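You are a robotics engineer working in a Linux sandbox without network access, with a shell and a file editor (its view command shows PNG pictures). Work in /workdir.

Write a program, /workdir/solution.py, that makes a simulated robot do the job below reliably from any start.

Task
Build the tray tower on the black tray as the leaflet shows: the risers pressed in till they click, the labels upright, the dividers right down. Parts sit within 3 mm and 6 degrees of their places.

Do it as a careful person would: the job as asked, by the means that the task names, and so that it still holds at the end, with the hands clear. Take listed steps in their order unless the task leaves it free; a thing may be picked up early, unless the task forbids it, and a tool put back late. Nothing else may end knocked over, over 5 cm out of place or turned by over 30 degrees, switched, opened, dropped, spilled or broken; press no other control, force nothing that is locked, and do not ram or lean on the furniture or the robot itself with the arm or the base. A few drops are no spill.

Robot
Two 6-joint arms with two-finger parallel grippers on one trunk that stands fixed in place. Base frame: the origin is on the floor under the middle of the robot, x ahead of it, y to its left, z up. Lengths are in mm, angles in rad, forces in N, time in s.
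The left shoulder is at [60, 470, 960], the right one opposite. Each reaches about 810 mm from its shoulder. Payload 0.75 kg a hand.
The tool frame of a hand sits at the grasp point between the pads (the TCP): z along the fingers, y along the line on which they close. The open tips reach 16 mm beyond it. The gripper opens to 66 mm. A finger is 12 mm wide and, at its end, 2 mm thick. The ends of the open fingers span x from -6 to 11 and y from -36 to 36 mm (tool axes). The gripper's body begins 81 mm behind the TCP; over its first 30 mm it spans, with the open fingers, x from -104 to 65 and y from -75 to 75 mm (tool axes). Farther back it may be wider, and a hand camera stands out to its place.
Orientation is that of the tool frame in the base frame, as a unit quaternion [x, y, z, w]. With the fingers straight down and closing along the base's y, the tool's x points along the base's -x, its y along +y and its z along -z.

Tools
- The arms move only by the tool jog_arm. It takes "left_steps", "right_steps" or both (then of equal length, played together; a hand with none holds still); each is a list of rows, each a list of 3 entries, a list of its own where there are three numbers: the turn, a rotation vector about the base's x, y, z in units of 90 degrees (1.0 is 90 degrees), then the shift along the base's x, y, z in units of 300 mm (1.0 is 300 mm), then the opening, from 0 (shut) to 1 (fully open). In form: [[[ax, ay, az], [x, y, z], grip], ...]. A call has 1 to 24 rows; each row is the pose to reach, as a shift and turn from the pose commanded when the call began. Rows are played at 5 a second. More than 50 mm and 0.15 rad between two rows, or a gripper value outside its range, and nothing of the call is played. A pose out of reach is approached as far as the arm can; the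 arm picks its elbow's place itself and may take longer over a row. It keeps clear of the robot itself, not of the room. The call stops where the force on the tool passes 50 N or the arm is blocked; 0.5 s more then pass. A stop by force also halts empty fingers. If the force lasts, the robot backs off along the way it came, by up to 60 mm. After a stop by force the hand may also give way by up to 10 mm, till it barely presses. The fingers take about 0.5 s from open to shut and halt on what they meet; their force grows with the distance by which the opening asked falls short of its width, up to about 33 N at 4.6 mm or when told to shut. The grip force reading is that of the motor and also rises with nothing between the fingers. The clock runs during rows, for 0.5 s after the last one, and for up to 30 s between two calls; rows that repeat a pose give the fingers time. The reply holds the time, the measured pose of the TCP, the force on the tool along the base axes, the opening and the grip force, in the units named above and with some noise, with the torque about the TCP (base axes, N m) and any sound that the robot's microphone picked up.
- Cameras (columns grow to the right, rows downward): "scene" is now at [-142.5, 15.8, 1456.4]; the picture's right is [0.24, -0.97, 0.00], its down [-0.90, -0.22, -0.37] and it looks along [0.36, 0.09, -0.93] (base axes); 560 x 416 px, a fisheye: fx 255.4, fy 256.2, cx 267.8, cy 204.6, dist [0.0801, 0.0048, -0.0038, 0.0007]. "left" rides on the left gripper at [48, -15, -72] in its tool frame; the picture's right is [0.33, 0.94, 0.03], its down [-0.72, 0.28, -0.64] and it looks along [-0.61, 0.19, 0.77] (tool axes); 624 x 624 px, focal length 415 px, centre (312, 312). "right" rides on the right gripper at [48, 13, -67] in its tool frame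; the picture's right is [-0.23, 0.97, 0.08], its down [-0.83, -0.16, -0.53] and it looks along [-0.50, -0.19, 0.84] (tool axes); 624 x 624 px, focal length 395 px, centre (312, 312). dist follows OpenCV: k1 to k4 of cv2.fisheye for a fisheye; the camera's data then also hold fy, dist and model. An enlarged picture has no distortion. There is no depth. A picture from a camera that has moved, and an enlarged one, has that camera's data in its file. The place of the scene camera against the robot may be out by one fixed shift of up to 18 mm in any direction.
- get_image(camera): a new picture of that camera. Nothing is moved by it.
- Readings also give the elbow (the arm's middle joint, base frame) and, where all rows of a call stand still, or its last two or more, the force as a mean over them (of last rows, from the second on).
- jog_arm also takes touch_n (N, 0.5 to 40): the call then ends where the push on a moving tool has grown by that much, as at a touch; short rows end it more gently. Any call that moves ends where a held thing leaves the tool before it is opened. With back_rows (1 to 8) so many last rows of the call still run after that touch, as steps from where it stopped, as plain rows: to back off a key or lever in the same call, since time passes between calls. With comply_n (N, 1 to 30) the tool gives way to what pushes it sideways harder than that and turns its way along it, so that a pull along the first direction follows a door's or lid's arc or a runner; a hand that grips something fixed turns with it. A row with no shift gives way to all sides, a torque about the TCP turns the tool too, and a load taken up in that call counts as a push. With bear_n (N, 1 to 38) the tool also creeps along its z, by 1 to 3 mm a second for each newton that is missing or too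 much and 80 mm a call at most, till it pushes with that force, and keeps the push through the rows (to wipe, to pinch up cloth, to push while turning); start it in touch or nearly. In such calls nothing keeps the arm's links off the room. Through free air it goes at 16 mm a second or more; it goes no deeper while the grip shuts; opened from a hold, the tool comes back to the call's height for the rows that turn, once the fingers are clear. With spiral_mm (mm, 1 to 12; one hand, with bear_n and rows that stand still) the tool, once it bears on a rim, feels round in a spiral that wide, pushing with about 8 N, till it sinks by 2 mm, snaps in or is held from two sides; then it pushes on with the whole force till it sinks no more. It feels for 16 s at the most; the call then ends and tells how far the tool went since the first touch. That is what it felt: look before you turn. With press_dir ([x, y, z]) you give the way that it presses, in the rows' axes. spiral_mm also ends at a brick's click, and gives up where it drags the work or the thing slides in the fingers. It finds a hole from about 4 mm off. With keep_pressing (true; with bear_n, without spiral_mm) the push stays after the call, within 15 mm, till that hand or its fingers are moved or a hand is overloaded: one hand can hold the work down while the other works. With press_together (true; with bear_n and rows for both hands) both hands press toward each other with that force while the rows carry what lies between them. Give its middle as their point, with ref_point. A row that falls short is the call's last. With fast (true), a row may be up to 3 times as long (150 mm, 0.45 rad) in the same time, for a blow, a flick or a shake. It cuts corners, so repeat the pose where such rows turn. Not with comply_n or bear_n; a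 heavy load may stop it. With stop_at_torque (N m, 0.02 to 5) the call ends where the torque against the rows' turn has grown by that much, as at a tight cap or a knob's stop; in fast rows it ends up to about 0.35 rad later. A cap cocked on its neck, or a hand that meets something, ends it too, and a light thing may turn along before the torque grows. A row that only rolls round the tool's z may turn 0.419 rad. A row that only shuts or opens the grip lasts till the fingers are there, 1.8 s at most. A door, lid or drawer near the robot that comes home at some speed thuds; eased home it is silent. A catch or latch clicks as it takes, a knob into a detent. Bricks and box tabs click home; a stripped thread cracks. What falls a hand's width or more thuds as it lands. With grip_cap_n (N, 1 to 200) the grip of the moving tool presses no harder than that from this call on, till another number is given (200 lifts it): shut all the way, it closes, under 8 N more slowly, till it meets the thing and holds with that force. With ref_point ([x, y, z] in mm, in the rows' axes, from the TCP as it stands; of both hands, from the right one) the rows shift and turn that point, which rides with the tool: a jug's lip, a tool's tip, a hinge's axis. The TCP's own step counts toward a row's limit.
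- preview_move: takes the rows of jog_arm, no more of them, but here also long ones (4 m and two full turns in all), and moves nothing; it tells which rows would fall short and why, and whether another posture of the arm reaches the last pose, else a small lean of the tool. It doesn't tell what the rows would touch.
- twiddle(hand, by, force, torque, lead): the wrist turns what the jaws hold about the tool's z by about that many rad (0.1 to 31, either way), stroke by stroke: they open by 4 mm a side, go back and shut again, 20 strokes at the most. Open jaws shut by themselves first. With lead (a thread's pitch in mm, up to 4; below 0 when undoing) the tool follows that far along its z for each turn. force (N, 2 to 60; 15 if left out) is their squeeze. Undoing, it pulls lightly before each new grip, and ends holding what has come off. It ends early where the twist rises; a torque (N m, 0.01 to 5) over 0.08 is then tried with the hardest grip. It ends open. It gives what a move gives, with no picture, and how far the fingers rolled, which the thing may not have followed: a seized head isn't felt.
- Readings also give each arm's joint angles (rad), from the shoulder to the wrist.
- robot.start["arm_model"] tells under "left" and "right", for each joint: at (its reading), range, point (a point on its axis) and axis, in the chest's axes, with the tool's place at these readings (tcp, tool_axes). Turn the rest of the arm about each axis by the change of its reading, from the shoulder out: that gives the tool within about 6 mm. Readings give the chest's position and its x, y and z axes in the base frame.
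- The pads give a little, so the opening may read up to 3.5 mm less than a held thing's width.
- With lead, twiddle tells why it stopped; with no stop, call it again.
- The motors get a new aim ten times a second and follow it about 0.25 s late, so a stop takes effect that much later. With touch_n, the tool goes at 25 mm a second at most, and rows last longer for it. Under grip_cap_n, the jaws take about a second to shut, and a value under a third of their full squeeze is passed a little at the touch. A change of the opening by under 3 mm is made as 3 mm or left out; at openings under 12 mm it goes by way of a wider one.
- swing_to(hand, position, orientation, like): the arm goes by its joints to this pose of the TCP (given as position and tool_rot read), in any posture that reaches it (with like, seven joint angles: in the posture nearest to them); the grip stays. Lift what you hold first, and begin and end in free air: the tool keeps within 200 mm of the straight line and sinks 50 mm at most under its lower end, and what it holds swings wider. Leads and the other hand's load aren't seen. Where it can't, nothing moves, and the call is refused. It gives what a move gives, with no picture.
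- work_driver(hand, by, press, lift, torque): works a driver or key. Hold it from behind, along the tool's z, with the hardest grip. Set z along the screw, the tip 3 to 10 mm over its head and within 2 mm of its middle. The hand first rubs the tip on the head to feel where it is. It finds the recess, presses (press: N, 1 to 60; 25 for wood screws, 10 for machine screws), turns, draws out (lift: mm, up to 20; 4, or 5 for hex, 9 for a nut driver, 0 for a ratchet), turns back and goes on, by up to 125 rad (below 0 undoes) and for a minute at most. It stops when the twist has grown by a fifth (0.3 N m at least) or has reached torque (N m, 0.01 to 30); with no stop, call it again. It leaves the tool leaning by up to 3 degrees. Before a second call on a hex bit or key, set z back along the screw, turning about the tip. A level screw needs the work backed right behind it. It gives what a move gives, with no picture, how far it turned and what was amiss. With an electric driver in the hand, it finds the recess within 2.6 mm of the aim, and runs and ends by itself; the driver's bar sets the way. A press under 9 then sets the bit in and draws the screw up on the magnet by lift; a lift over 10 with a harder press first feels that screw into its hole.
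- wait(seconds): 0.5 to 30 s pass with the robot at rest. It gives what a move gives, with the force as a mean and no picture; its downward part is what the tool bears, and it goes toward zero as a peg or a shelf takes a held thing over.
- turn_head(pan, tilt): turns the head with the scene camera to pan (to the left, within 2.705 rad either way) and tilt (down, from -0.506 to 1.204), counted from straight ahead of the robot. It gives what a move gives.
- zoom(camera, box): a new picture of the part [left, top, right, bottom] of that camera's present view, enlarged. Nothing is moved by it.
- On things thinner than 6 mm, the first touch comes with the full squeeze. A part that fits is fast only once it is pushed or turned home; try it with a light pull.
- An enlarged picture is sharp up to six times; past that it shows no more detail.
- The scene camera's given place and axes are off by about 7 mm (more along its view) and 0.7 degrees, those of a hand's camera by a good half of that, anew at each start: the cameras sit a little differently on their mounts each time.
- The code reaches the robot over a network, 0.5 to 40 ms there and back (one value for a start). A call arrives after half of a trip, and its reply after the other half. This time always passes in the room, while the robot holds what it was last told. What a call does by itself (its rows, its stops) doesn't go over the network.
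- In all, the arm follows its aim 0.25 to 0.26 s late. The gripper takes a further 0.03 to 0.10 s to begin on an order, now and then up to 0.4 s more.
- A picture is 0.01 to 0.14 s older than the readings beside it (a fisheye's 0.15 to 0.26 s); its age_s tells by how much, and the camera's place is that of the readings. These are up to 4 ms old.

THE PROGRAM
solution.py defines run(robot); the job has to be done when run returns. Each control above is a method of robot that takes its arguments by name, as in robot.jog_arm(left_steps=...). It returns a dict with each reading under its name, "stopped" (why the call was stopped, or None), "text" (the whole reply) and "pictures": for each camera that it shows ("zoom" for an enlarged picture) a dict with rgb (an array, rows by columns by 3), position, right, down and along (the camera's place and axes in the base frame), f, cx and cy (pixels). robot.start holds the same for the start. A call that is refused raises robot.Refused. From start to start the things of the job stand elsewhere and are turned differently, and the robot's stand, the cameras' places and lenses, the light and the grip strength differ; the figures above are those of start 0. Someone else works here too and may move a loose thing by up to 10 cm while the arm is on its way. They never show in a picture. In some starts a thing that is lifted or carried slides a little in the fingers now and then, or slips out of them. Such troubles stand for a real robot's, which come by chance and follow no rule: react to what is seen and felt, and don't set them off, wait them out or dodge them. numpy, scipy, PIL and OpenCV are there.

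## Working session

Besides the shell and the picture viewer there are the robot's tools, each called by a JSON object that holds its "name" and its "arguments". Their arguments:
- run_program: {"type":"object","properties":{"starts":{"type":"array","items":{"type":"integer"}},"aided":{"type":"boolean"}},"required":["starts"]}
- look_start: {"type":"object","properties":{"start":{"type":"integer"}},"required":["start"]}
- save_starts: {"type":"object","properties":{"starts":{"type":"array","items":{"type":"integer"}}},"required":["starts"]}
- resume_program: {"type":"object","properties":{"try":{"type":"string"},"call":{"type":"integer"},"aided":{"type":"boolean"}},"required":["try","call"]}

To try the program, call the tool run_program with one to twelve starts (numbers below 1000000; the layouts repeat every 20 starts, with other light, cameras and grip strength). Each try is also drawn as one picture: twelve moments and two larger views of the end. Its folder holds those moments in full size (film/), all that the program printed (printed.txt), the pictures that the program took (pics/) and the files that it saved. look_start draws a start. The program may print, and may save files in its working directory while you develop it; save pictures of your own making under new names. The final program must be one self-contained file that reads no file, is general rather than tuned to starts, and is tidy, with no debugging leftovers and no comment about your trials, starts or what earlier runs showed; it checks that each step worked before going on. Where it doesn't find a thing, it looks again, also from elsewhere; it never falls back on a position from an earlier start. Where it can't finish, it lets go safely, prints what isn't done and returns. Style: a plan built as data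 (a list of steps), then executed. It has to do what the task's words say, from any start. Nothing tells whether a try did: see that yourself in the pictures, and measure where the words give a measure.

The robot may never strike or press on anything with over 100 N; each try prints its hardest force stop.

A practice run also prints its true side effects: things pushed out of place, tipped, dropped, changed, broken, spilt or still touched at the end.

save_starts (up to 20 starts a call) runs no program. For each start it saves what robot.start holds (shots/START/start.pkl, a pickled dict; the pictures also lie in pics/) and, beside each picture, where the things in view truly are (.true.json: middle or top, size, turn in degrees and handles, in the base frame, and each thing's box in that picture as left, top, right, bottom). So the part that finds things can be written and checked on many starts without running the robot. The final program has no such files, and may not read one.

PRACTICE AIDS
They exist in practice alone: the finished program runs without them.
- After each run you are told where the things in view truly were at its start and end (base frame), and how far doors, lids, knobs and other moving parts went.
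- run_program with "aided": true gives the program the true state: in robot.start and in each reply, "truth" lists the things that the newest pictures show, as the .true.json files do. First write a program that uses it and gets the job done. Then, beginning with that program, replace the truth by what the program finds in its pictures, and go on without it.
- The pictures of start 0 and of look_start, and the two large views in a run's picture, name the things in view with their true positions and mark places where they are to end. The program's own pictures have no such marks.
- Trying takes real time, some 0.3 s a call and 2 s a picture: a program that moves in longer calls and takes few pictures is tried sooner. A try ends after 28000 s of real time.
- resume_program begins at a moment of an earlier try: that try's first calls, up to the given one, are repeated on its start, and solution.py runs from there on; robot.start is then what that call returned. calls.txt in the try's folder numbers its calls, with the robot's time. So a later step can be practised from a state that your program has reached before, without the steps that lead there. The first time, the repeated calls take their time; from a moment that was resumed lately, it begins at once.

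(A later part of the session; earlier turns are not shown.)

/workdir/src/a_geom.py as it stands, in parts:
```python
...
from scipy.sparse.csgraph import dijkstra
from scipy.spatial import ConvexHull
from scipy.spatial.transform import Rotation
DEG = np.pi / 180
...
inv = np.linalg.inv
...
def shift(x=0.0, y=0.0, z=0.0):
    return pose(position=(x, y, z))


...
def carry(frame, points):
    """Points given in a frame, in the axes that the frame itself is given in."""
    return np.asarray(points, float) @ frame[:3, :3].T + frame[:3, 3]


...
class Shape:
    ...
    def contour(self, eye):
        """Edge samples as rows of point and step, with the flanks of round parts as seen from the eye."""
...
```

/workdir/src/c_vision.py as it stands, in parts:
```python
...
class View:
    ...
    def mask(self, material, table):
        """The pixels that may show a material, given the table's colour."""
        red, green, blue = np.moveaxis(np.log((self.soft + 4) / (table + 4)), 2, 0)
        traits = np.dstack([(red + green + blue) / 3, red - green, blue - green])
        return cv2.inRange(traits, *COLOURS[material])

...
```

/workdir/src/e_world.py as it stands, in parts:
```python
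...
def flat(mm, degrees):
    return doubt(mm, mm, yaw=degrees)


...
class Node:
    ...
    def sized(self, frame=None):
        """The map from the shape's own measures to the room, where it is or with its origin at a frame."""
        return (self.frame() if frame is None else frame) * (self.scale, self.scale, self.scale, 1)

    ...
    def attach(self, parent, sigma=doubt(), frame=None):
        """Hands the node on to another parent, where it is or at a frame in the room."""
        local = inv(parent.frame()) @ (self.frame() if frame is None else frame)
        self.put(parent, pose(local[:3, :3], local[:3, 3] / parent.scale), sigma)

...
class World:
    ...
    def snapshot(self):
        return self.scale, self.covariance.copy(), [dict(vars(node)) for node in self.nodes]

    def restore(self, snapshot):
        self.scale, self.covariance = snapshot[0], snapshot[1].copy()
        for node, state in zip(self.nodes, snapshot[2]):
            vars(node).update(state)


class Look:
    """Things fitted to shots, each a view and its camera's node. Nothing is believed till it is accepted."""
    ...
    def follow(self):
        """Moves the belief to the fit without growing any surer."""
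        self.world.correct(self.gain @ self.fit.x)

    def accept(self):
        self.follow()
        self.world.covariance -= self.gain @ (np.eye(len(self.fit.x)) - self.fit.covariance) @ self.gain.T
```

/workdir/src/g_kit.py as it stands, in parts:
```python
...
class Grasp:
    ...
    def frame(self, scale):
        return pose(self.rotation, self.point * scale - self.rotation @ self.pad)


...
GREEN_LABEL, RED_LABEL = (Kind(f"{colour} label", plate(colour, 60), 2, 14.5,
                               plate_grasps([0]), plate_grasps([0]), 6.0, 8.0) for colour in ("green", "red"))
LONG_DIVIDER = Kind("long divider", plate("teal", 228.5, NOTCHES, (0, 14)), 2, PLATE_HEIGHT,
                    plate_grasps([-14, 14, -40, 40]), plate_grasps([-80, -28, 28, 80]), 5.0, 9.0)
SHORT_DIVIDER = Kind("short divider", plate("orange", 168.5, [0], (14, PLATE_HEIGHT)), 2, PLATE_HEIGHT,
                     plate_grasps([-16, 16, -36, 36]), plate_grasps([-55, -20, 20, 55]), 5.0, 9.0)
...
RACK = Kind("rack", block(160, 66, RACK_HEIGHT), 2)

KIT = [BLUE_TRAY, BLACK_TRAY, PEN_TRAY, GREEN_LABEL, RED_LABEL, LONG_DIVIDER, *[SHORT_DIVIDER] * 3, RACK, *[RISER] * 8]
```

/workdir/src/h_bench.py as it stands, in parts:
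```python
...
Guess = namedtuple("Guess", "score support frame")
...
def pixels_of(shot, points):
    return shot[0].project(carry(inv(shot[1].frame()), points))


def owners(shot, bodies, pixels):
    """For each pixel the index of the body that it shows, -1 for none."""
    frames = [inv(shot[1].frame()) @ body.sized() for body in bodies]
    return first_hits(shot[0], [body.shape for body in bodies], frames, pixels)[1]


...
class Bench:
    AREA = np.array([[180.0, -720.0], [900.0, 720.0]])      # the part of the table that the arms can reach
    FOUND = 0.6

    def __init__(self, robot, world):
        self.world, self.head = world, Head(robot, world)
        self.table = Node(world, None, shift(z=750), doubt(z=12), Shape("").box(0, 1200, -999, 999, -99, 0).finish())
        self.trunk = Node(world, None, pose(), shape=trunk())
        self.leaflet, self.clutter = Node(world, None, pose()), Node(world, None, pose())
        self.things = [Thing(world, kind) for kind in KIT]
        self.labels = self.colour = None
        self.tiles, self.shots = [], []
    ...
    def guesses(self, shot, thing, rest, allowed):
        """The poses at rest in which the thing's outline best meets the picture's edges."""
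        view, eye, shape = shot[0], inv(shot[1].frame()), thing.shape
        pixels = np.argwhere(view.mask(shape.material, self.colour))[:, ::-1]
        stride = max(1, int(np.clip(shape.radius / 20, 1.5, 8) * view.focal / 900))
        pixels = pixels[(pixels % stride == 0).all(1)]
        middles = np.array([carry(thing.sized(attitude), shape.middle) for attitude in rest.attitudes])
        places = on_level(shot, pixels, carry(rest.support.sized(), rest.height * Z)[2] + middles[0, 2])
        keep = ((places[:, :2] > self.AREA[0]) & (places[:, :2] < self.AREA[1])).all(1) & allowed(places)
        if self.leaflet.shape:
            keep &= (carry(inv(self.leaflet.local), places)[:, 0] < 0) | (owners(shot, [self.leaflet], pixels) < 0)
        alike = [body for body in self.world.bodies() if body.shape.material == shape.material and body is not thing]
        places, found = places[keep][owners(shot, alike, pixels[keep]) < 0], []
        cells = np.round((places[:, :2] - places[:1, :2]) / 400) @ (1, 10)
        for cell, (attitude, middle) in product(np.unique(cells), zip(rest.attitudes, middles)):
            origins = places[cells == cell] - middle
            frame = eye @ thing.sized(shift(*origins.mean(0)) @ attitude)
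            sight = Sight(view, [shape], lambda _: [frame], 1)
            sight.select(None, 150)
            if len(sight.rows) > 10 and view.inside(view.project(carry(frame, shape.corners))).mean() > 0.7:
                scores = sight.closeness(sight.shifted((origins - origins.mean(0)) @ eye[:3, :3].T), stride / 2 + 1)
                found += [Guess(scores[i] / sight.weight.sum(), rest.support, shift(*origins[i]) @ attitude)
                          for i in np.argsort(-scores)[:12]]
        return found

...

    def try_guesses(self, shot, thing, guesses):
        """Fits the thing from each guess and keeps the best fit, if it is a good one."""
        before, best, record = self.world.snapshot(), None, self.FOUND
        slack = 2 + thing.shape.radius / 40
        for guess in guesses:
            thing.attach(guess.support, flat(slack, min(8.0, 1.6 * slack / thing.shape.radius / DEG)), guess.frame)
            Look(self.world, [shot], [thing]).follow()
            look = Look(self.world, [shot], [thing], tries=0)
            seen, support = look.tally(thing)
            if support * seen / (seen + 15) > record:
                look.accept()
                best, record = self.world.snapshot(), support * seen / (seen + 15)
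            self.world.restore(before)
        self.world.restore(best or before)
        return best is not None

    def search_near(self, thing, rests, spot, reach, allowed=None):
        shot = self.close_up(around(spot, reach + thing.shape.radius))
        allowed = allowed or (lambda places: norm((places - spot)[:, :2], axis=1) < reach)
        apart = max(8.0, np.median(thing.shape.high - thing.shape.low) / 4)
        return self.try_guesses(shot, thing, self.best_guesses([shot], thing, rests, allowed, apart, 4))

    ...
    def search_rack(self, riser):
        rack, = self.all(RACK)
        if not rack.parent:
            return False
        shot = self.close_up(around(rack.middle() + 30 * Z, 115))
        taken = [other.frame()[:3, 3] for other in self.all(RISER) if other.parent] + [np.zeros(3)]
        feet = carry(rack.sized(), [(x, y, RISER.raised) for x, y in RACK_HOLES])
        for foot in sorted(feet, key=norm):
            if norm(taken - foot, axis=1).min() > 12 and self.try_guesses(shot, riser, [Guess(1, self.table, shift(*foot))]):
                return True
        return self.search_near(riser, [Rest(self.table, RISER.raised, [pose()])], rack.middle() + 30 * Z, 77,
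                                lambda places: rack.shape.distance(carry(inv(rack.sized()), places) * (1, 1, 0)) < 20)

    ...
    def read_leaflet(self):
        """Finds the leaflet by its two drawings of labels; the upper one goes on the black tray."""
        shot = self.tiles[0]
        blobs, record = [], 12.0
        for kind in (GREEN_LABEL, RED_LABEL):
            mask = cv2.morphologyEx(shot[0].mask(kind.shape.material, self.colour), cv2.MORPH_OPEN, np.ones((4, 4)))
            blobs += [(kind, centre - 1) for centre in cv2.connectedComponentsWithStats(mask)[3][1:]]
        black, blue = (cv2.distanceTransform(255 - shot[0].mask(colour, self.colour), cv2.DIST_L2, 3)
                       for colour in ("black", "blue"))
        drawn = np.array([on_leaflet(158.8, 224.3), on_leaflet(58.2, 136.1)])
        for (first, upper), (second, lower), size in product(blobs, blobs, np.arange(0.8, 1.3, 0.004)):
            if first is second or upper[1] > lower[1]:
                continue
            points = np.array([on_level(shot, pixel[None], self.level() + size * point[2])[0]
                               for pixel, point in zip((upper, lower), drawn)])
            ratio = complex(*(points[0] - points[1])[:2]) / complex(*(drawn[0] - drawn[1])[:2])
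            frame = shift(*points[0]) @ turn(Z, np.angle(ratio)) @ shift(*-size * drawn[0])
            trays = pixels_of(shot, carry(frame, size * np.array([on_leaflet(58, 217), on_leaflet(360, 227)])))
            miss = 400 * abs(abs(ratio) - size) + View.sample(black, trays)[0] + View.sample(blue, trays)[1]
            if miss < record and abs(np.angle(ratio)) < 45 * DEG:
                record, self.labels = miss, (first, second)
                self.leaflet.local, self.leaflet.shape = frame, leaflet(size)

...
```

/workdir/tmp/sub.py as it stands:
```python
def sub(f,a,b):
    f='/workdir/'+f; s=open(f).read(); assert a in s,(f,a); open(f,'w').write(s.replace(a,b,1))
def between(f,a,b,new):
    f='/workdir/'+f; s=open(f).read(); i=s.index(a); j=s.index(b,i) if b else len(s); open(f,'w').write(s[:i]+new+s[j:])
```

View /workdir/tmp/a.png

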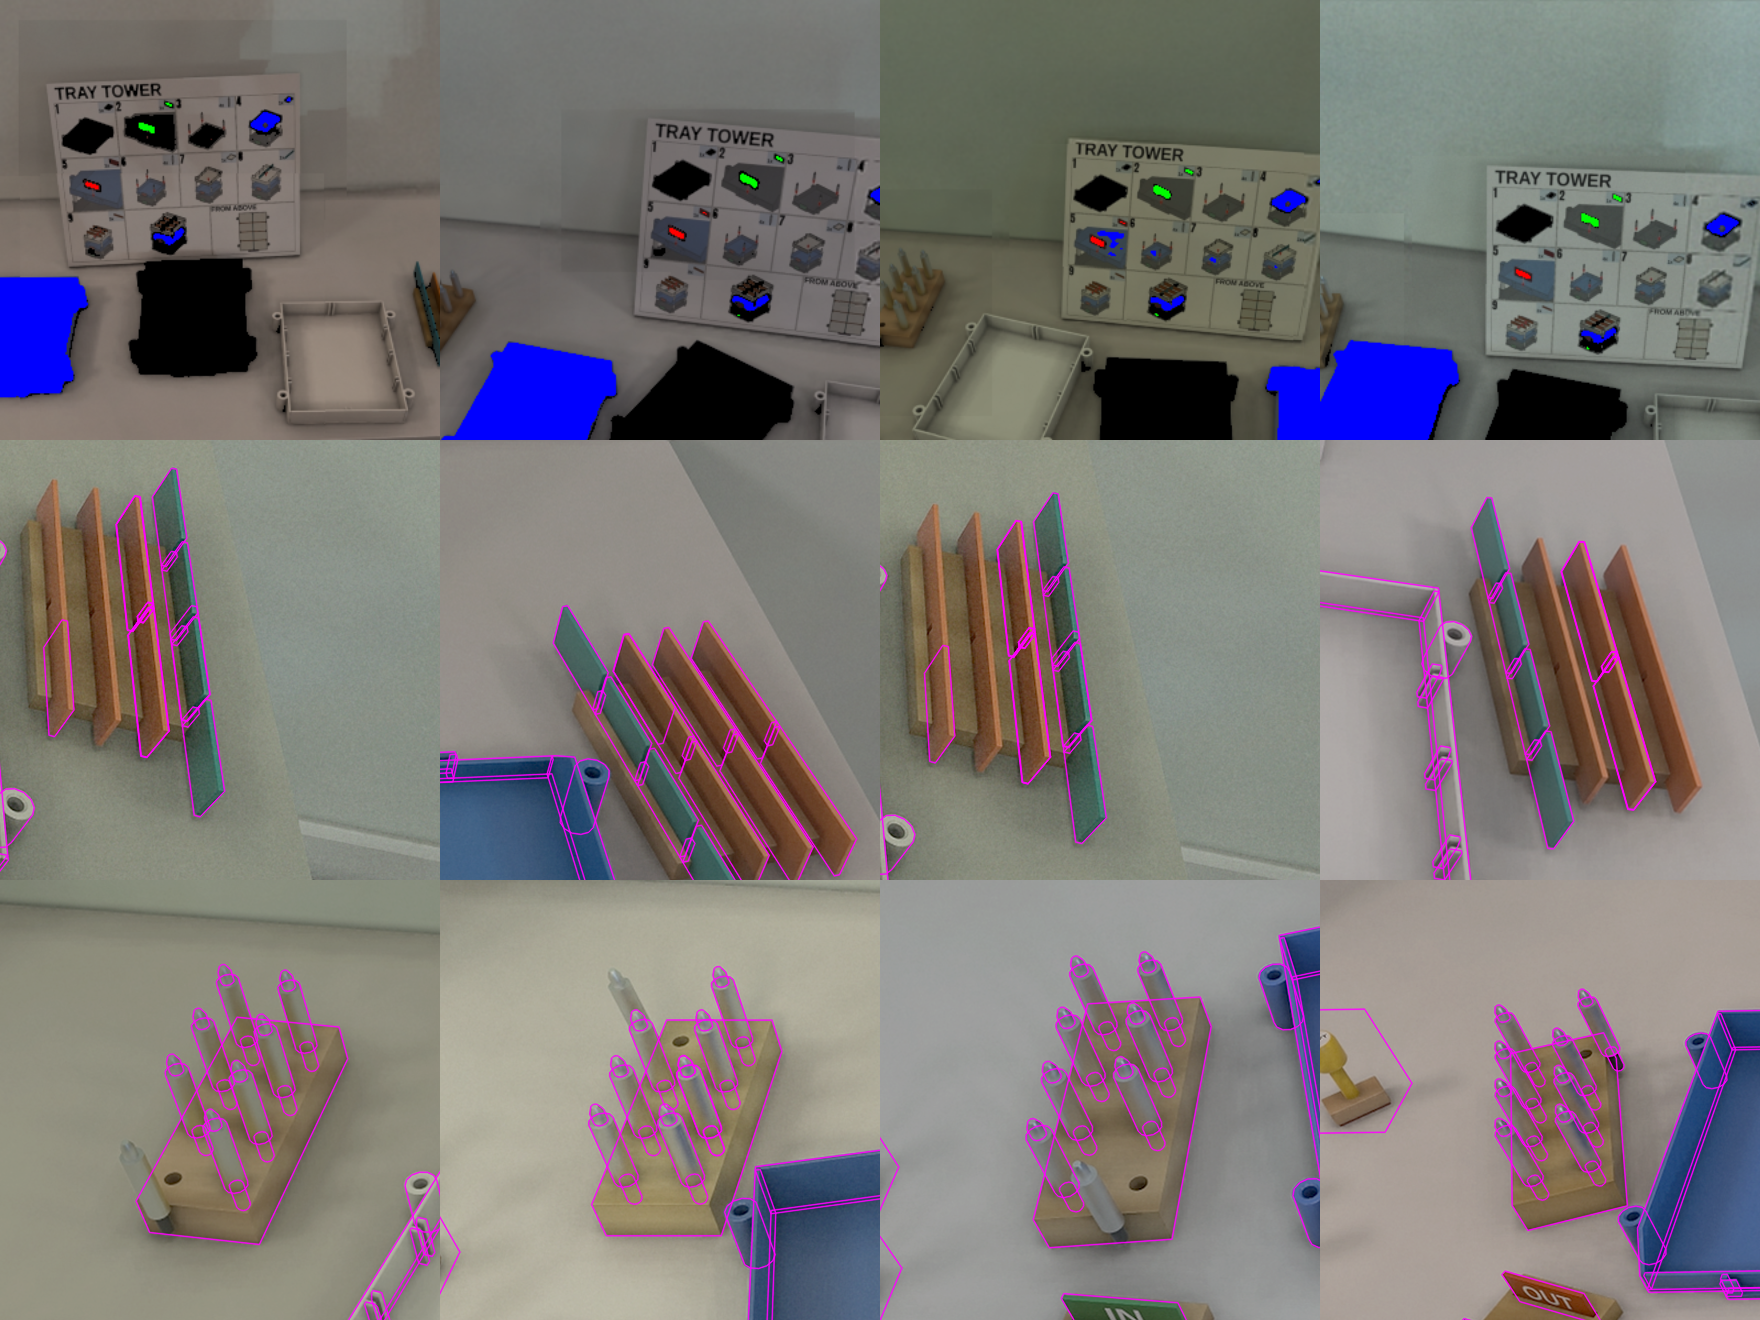

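```bash
cd /workdir && PYTHONPATH=tmp python - <<'E'
from sub import *
f='src/h_bench.py'
sub('src/g_kit.py','GREEN_LABEL, RED_LABEL, LONG_DIVIDER, *[SHORT_DIVIDER] * 3, RACK','LONG_DIVIDER, *[SHORT_DIVIDER] * 3, GREEN_LABEL, RED_LABEL, RACK')
between(f,'    def try_guesses','    def search_near','''    def merit(self, look, shot):
        """The share of a fitted thing's edges that show and are not the edges of another known thing."""
        if not look.fit.sights:
            return 0.0
        sight, eye = look.fit.sights[0], shot[1].frame()[:3, 3]
        others = [carry(body.sized(), body.shape.contour(carry(inv(body.sized()), eye))[:, :3])
                  for body in self.things if body.parent and body not in look.things]
        fresh = KDTree(pixels_of(shot, np.concatenate(others))).query(sight.pixels)[0] > 2 if others else True
        return sight.weight @ (sight.found & fresh) / (sight.weight @ np.where(fresh | ~sight.found, 1, 0.5) + 15)

    def try_guesses(self, shot, thing, guesses, least=0.6):
        """Fits the thing from each guess and keeps the best fit, if it is a good one."""
        before, best = self.world.snapshot(), None
        slack = 2 + thing.shape.radius / 40
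        for guess in guesses:
            thing.attach(guess.support, flat(slack, min(8.0, 1.6 * slack / thing.shape.radius / DEG)), guess.frame)
            Look(self.world, [shot], [thing]).follow()
            look = Look(self.world, [shot], [thing], tries=0)
            look.accept()
            merit = self.merit(look, shot)
            if merit > least:
                best, least = self.world.snapshot(), merit
            self.world.restore(before)
        self.world.restore(best or before)
        return best is not None

''')
sub(f,"    FOUND = 0.6\n","")
sub(f,"spot, reach, allowed=None):","spot, reach, allowed=None, least=0.6):"); sub(f,"allowed, apart, 4))","allowed, apart, 5), least)")
sub(f,"(1, 1, 0)) < 20)","(1, 1, 0)) < 20, 0.4)")
sub(f,"[Guess(1, self.table, shift(*foot))])","[Guess(1, self.table, shift(*foot))], 0.5)")
sub('src/a_geom.py','import ConvexHull','import ConvexHull, KDTree')
between(f,'            mask = cv2.morphologyEx(shot[0]','        black, blue','''            _, _, stats, centres = cv2.connectedComponentsWithStats(shot[0].mask(kind.shape.material, self.colour))
            blobs += [(kind, centre) for centre in centres[1:][stats[1:, cv2.CC_STAT_AREA] > 12]]
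''')
sub(f,"        places, found = places[keep][owners(shot, alike, pixels[keep]) < 0], []\n","""        for aside in (-2, 0, 2) if alike else ():
            keep &= owners(shot, alike, pixels + (aside, 0)) < 0
        places, found = places[keep], []
""")
E
cd tmp; export OMP_NUM_THREADS=1 OPENBLAS_NUM_THREADS=1; (python t10.py a.png 0 1 2 3 4 5 6 7 9 & python t10.py b.png 10 11 12 13 14 15 16 18 19; wait)
```

```text
10 16s zooms 9 red label []
0 17s zooms 10 green label []
11 17s zooms 10 red label ['MISSING riser', 'long divider 5-4j -0']
1 18s zooms 10 red label []
12 17s zooms 9 green label ['MISSING riser', 'riser 42+22j 5']
2 16s zooms 10 green label []
13 17s zooms 9 green label []
3 17s zooms 9 green label []
14 16s zooms 9 green label []
4 17s zooms 9 red label []
15 16s zooms 10 green label []
5 16s zooms 9 green label ['long divider 5-2j 1']
16 16s zooms 9 red label []
6 18s zooms 10 green label []
18 17s zooms 9 green label []
7 17s zooms 9 green label []
19 16s zooms 9 red label []
9 16s zooms 9 green label []
```

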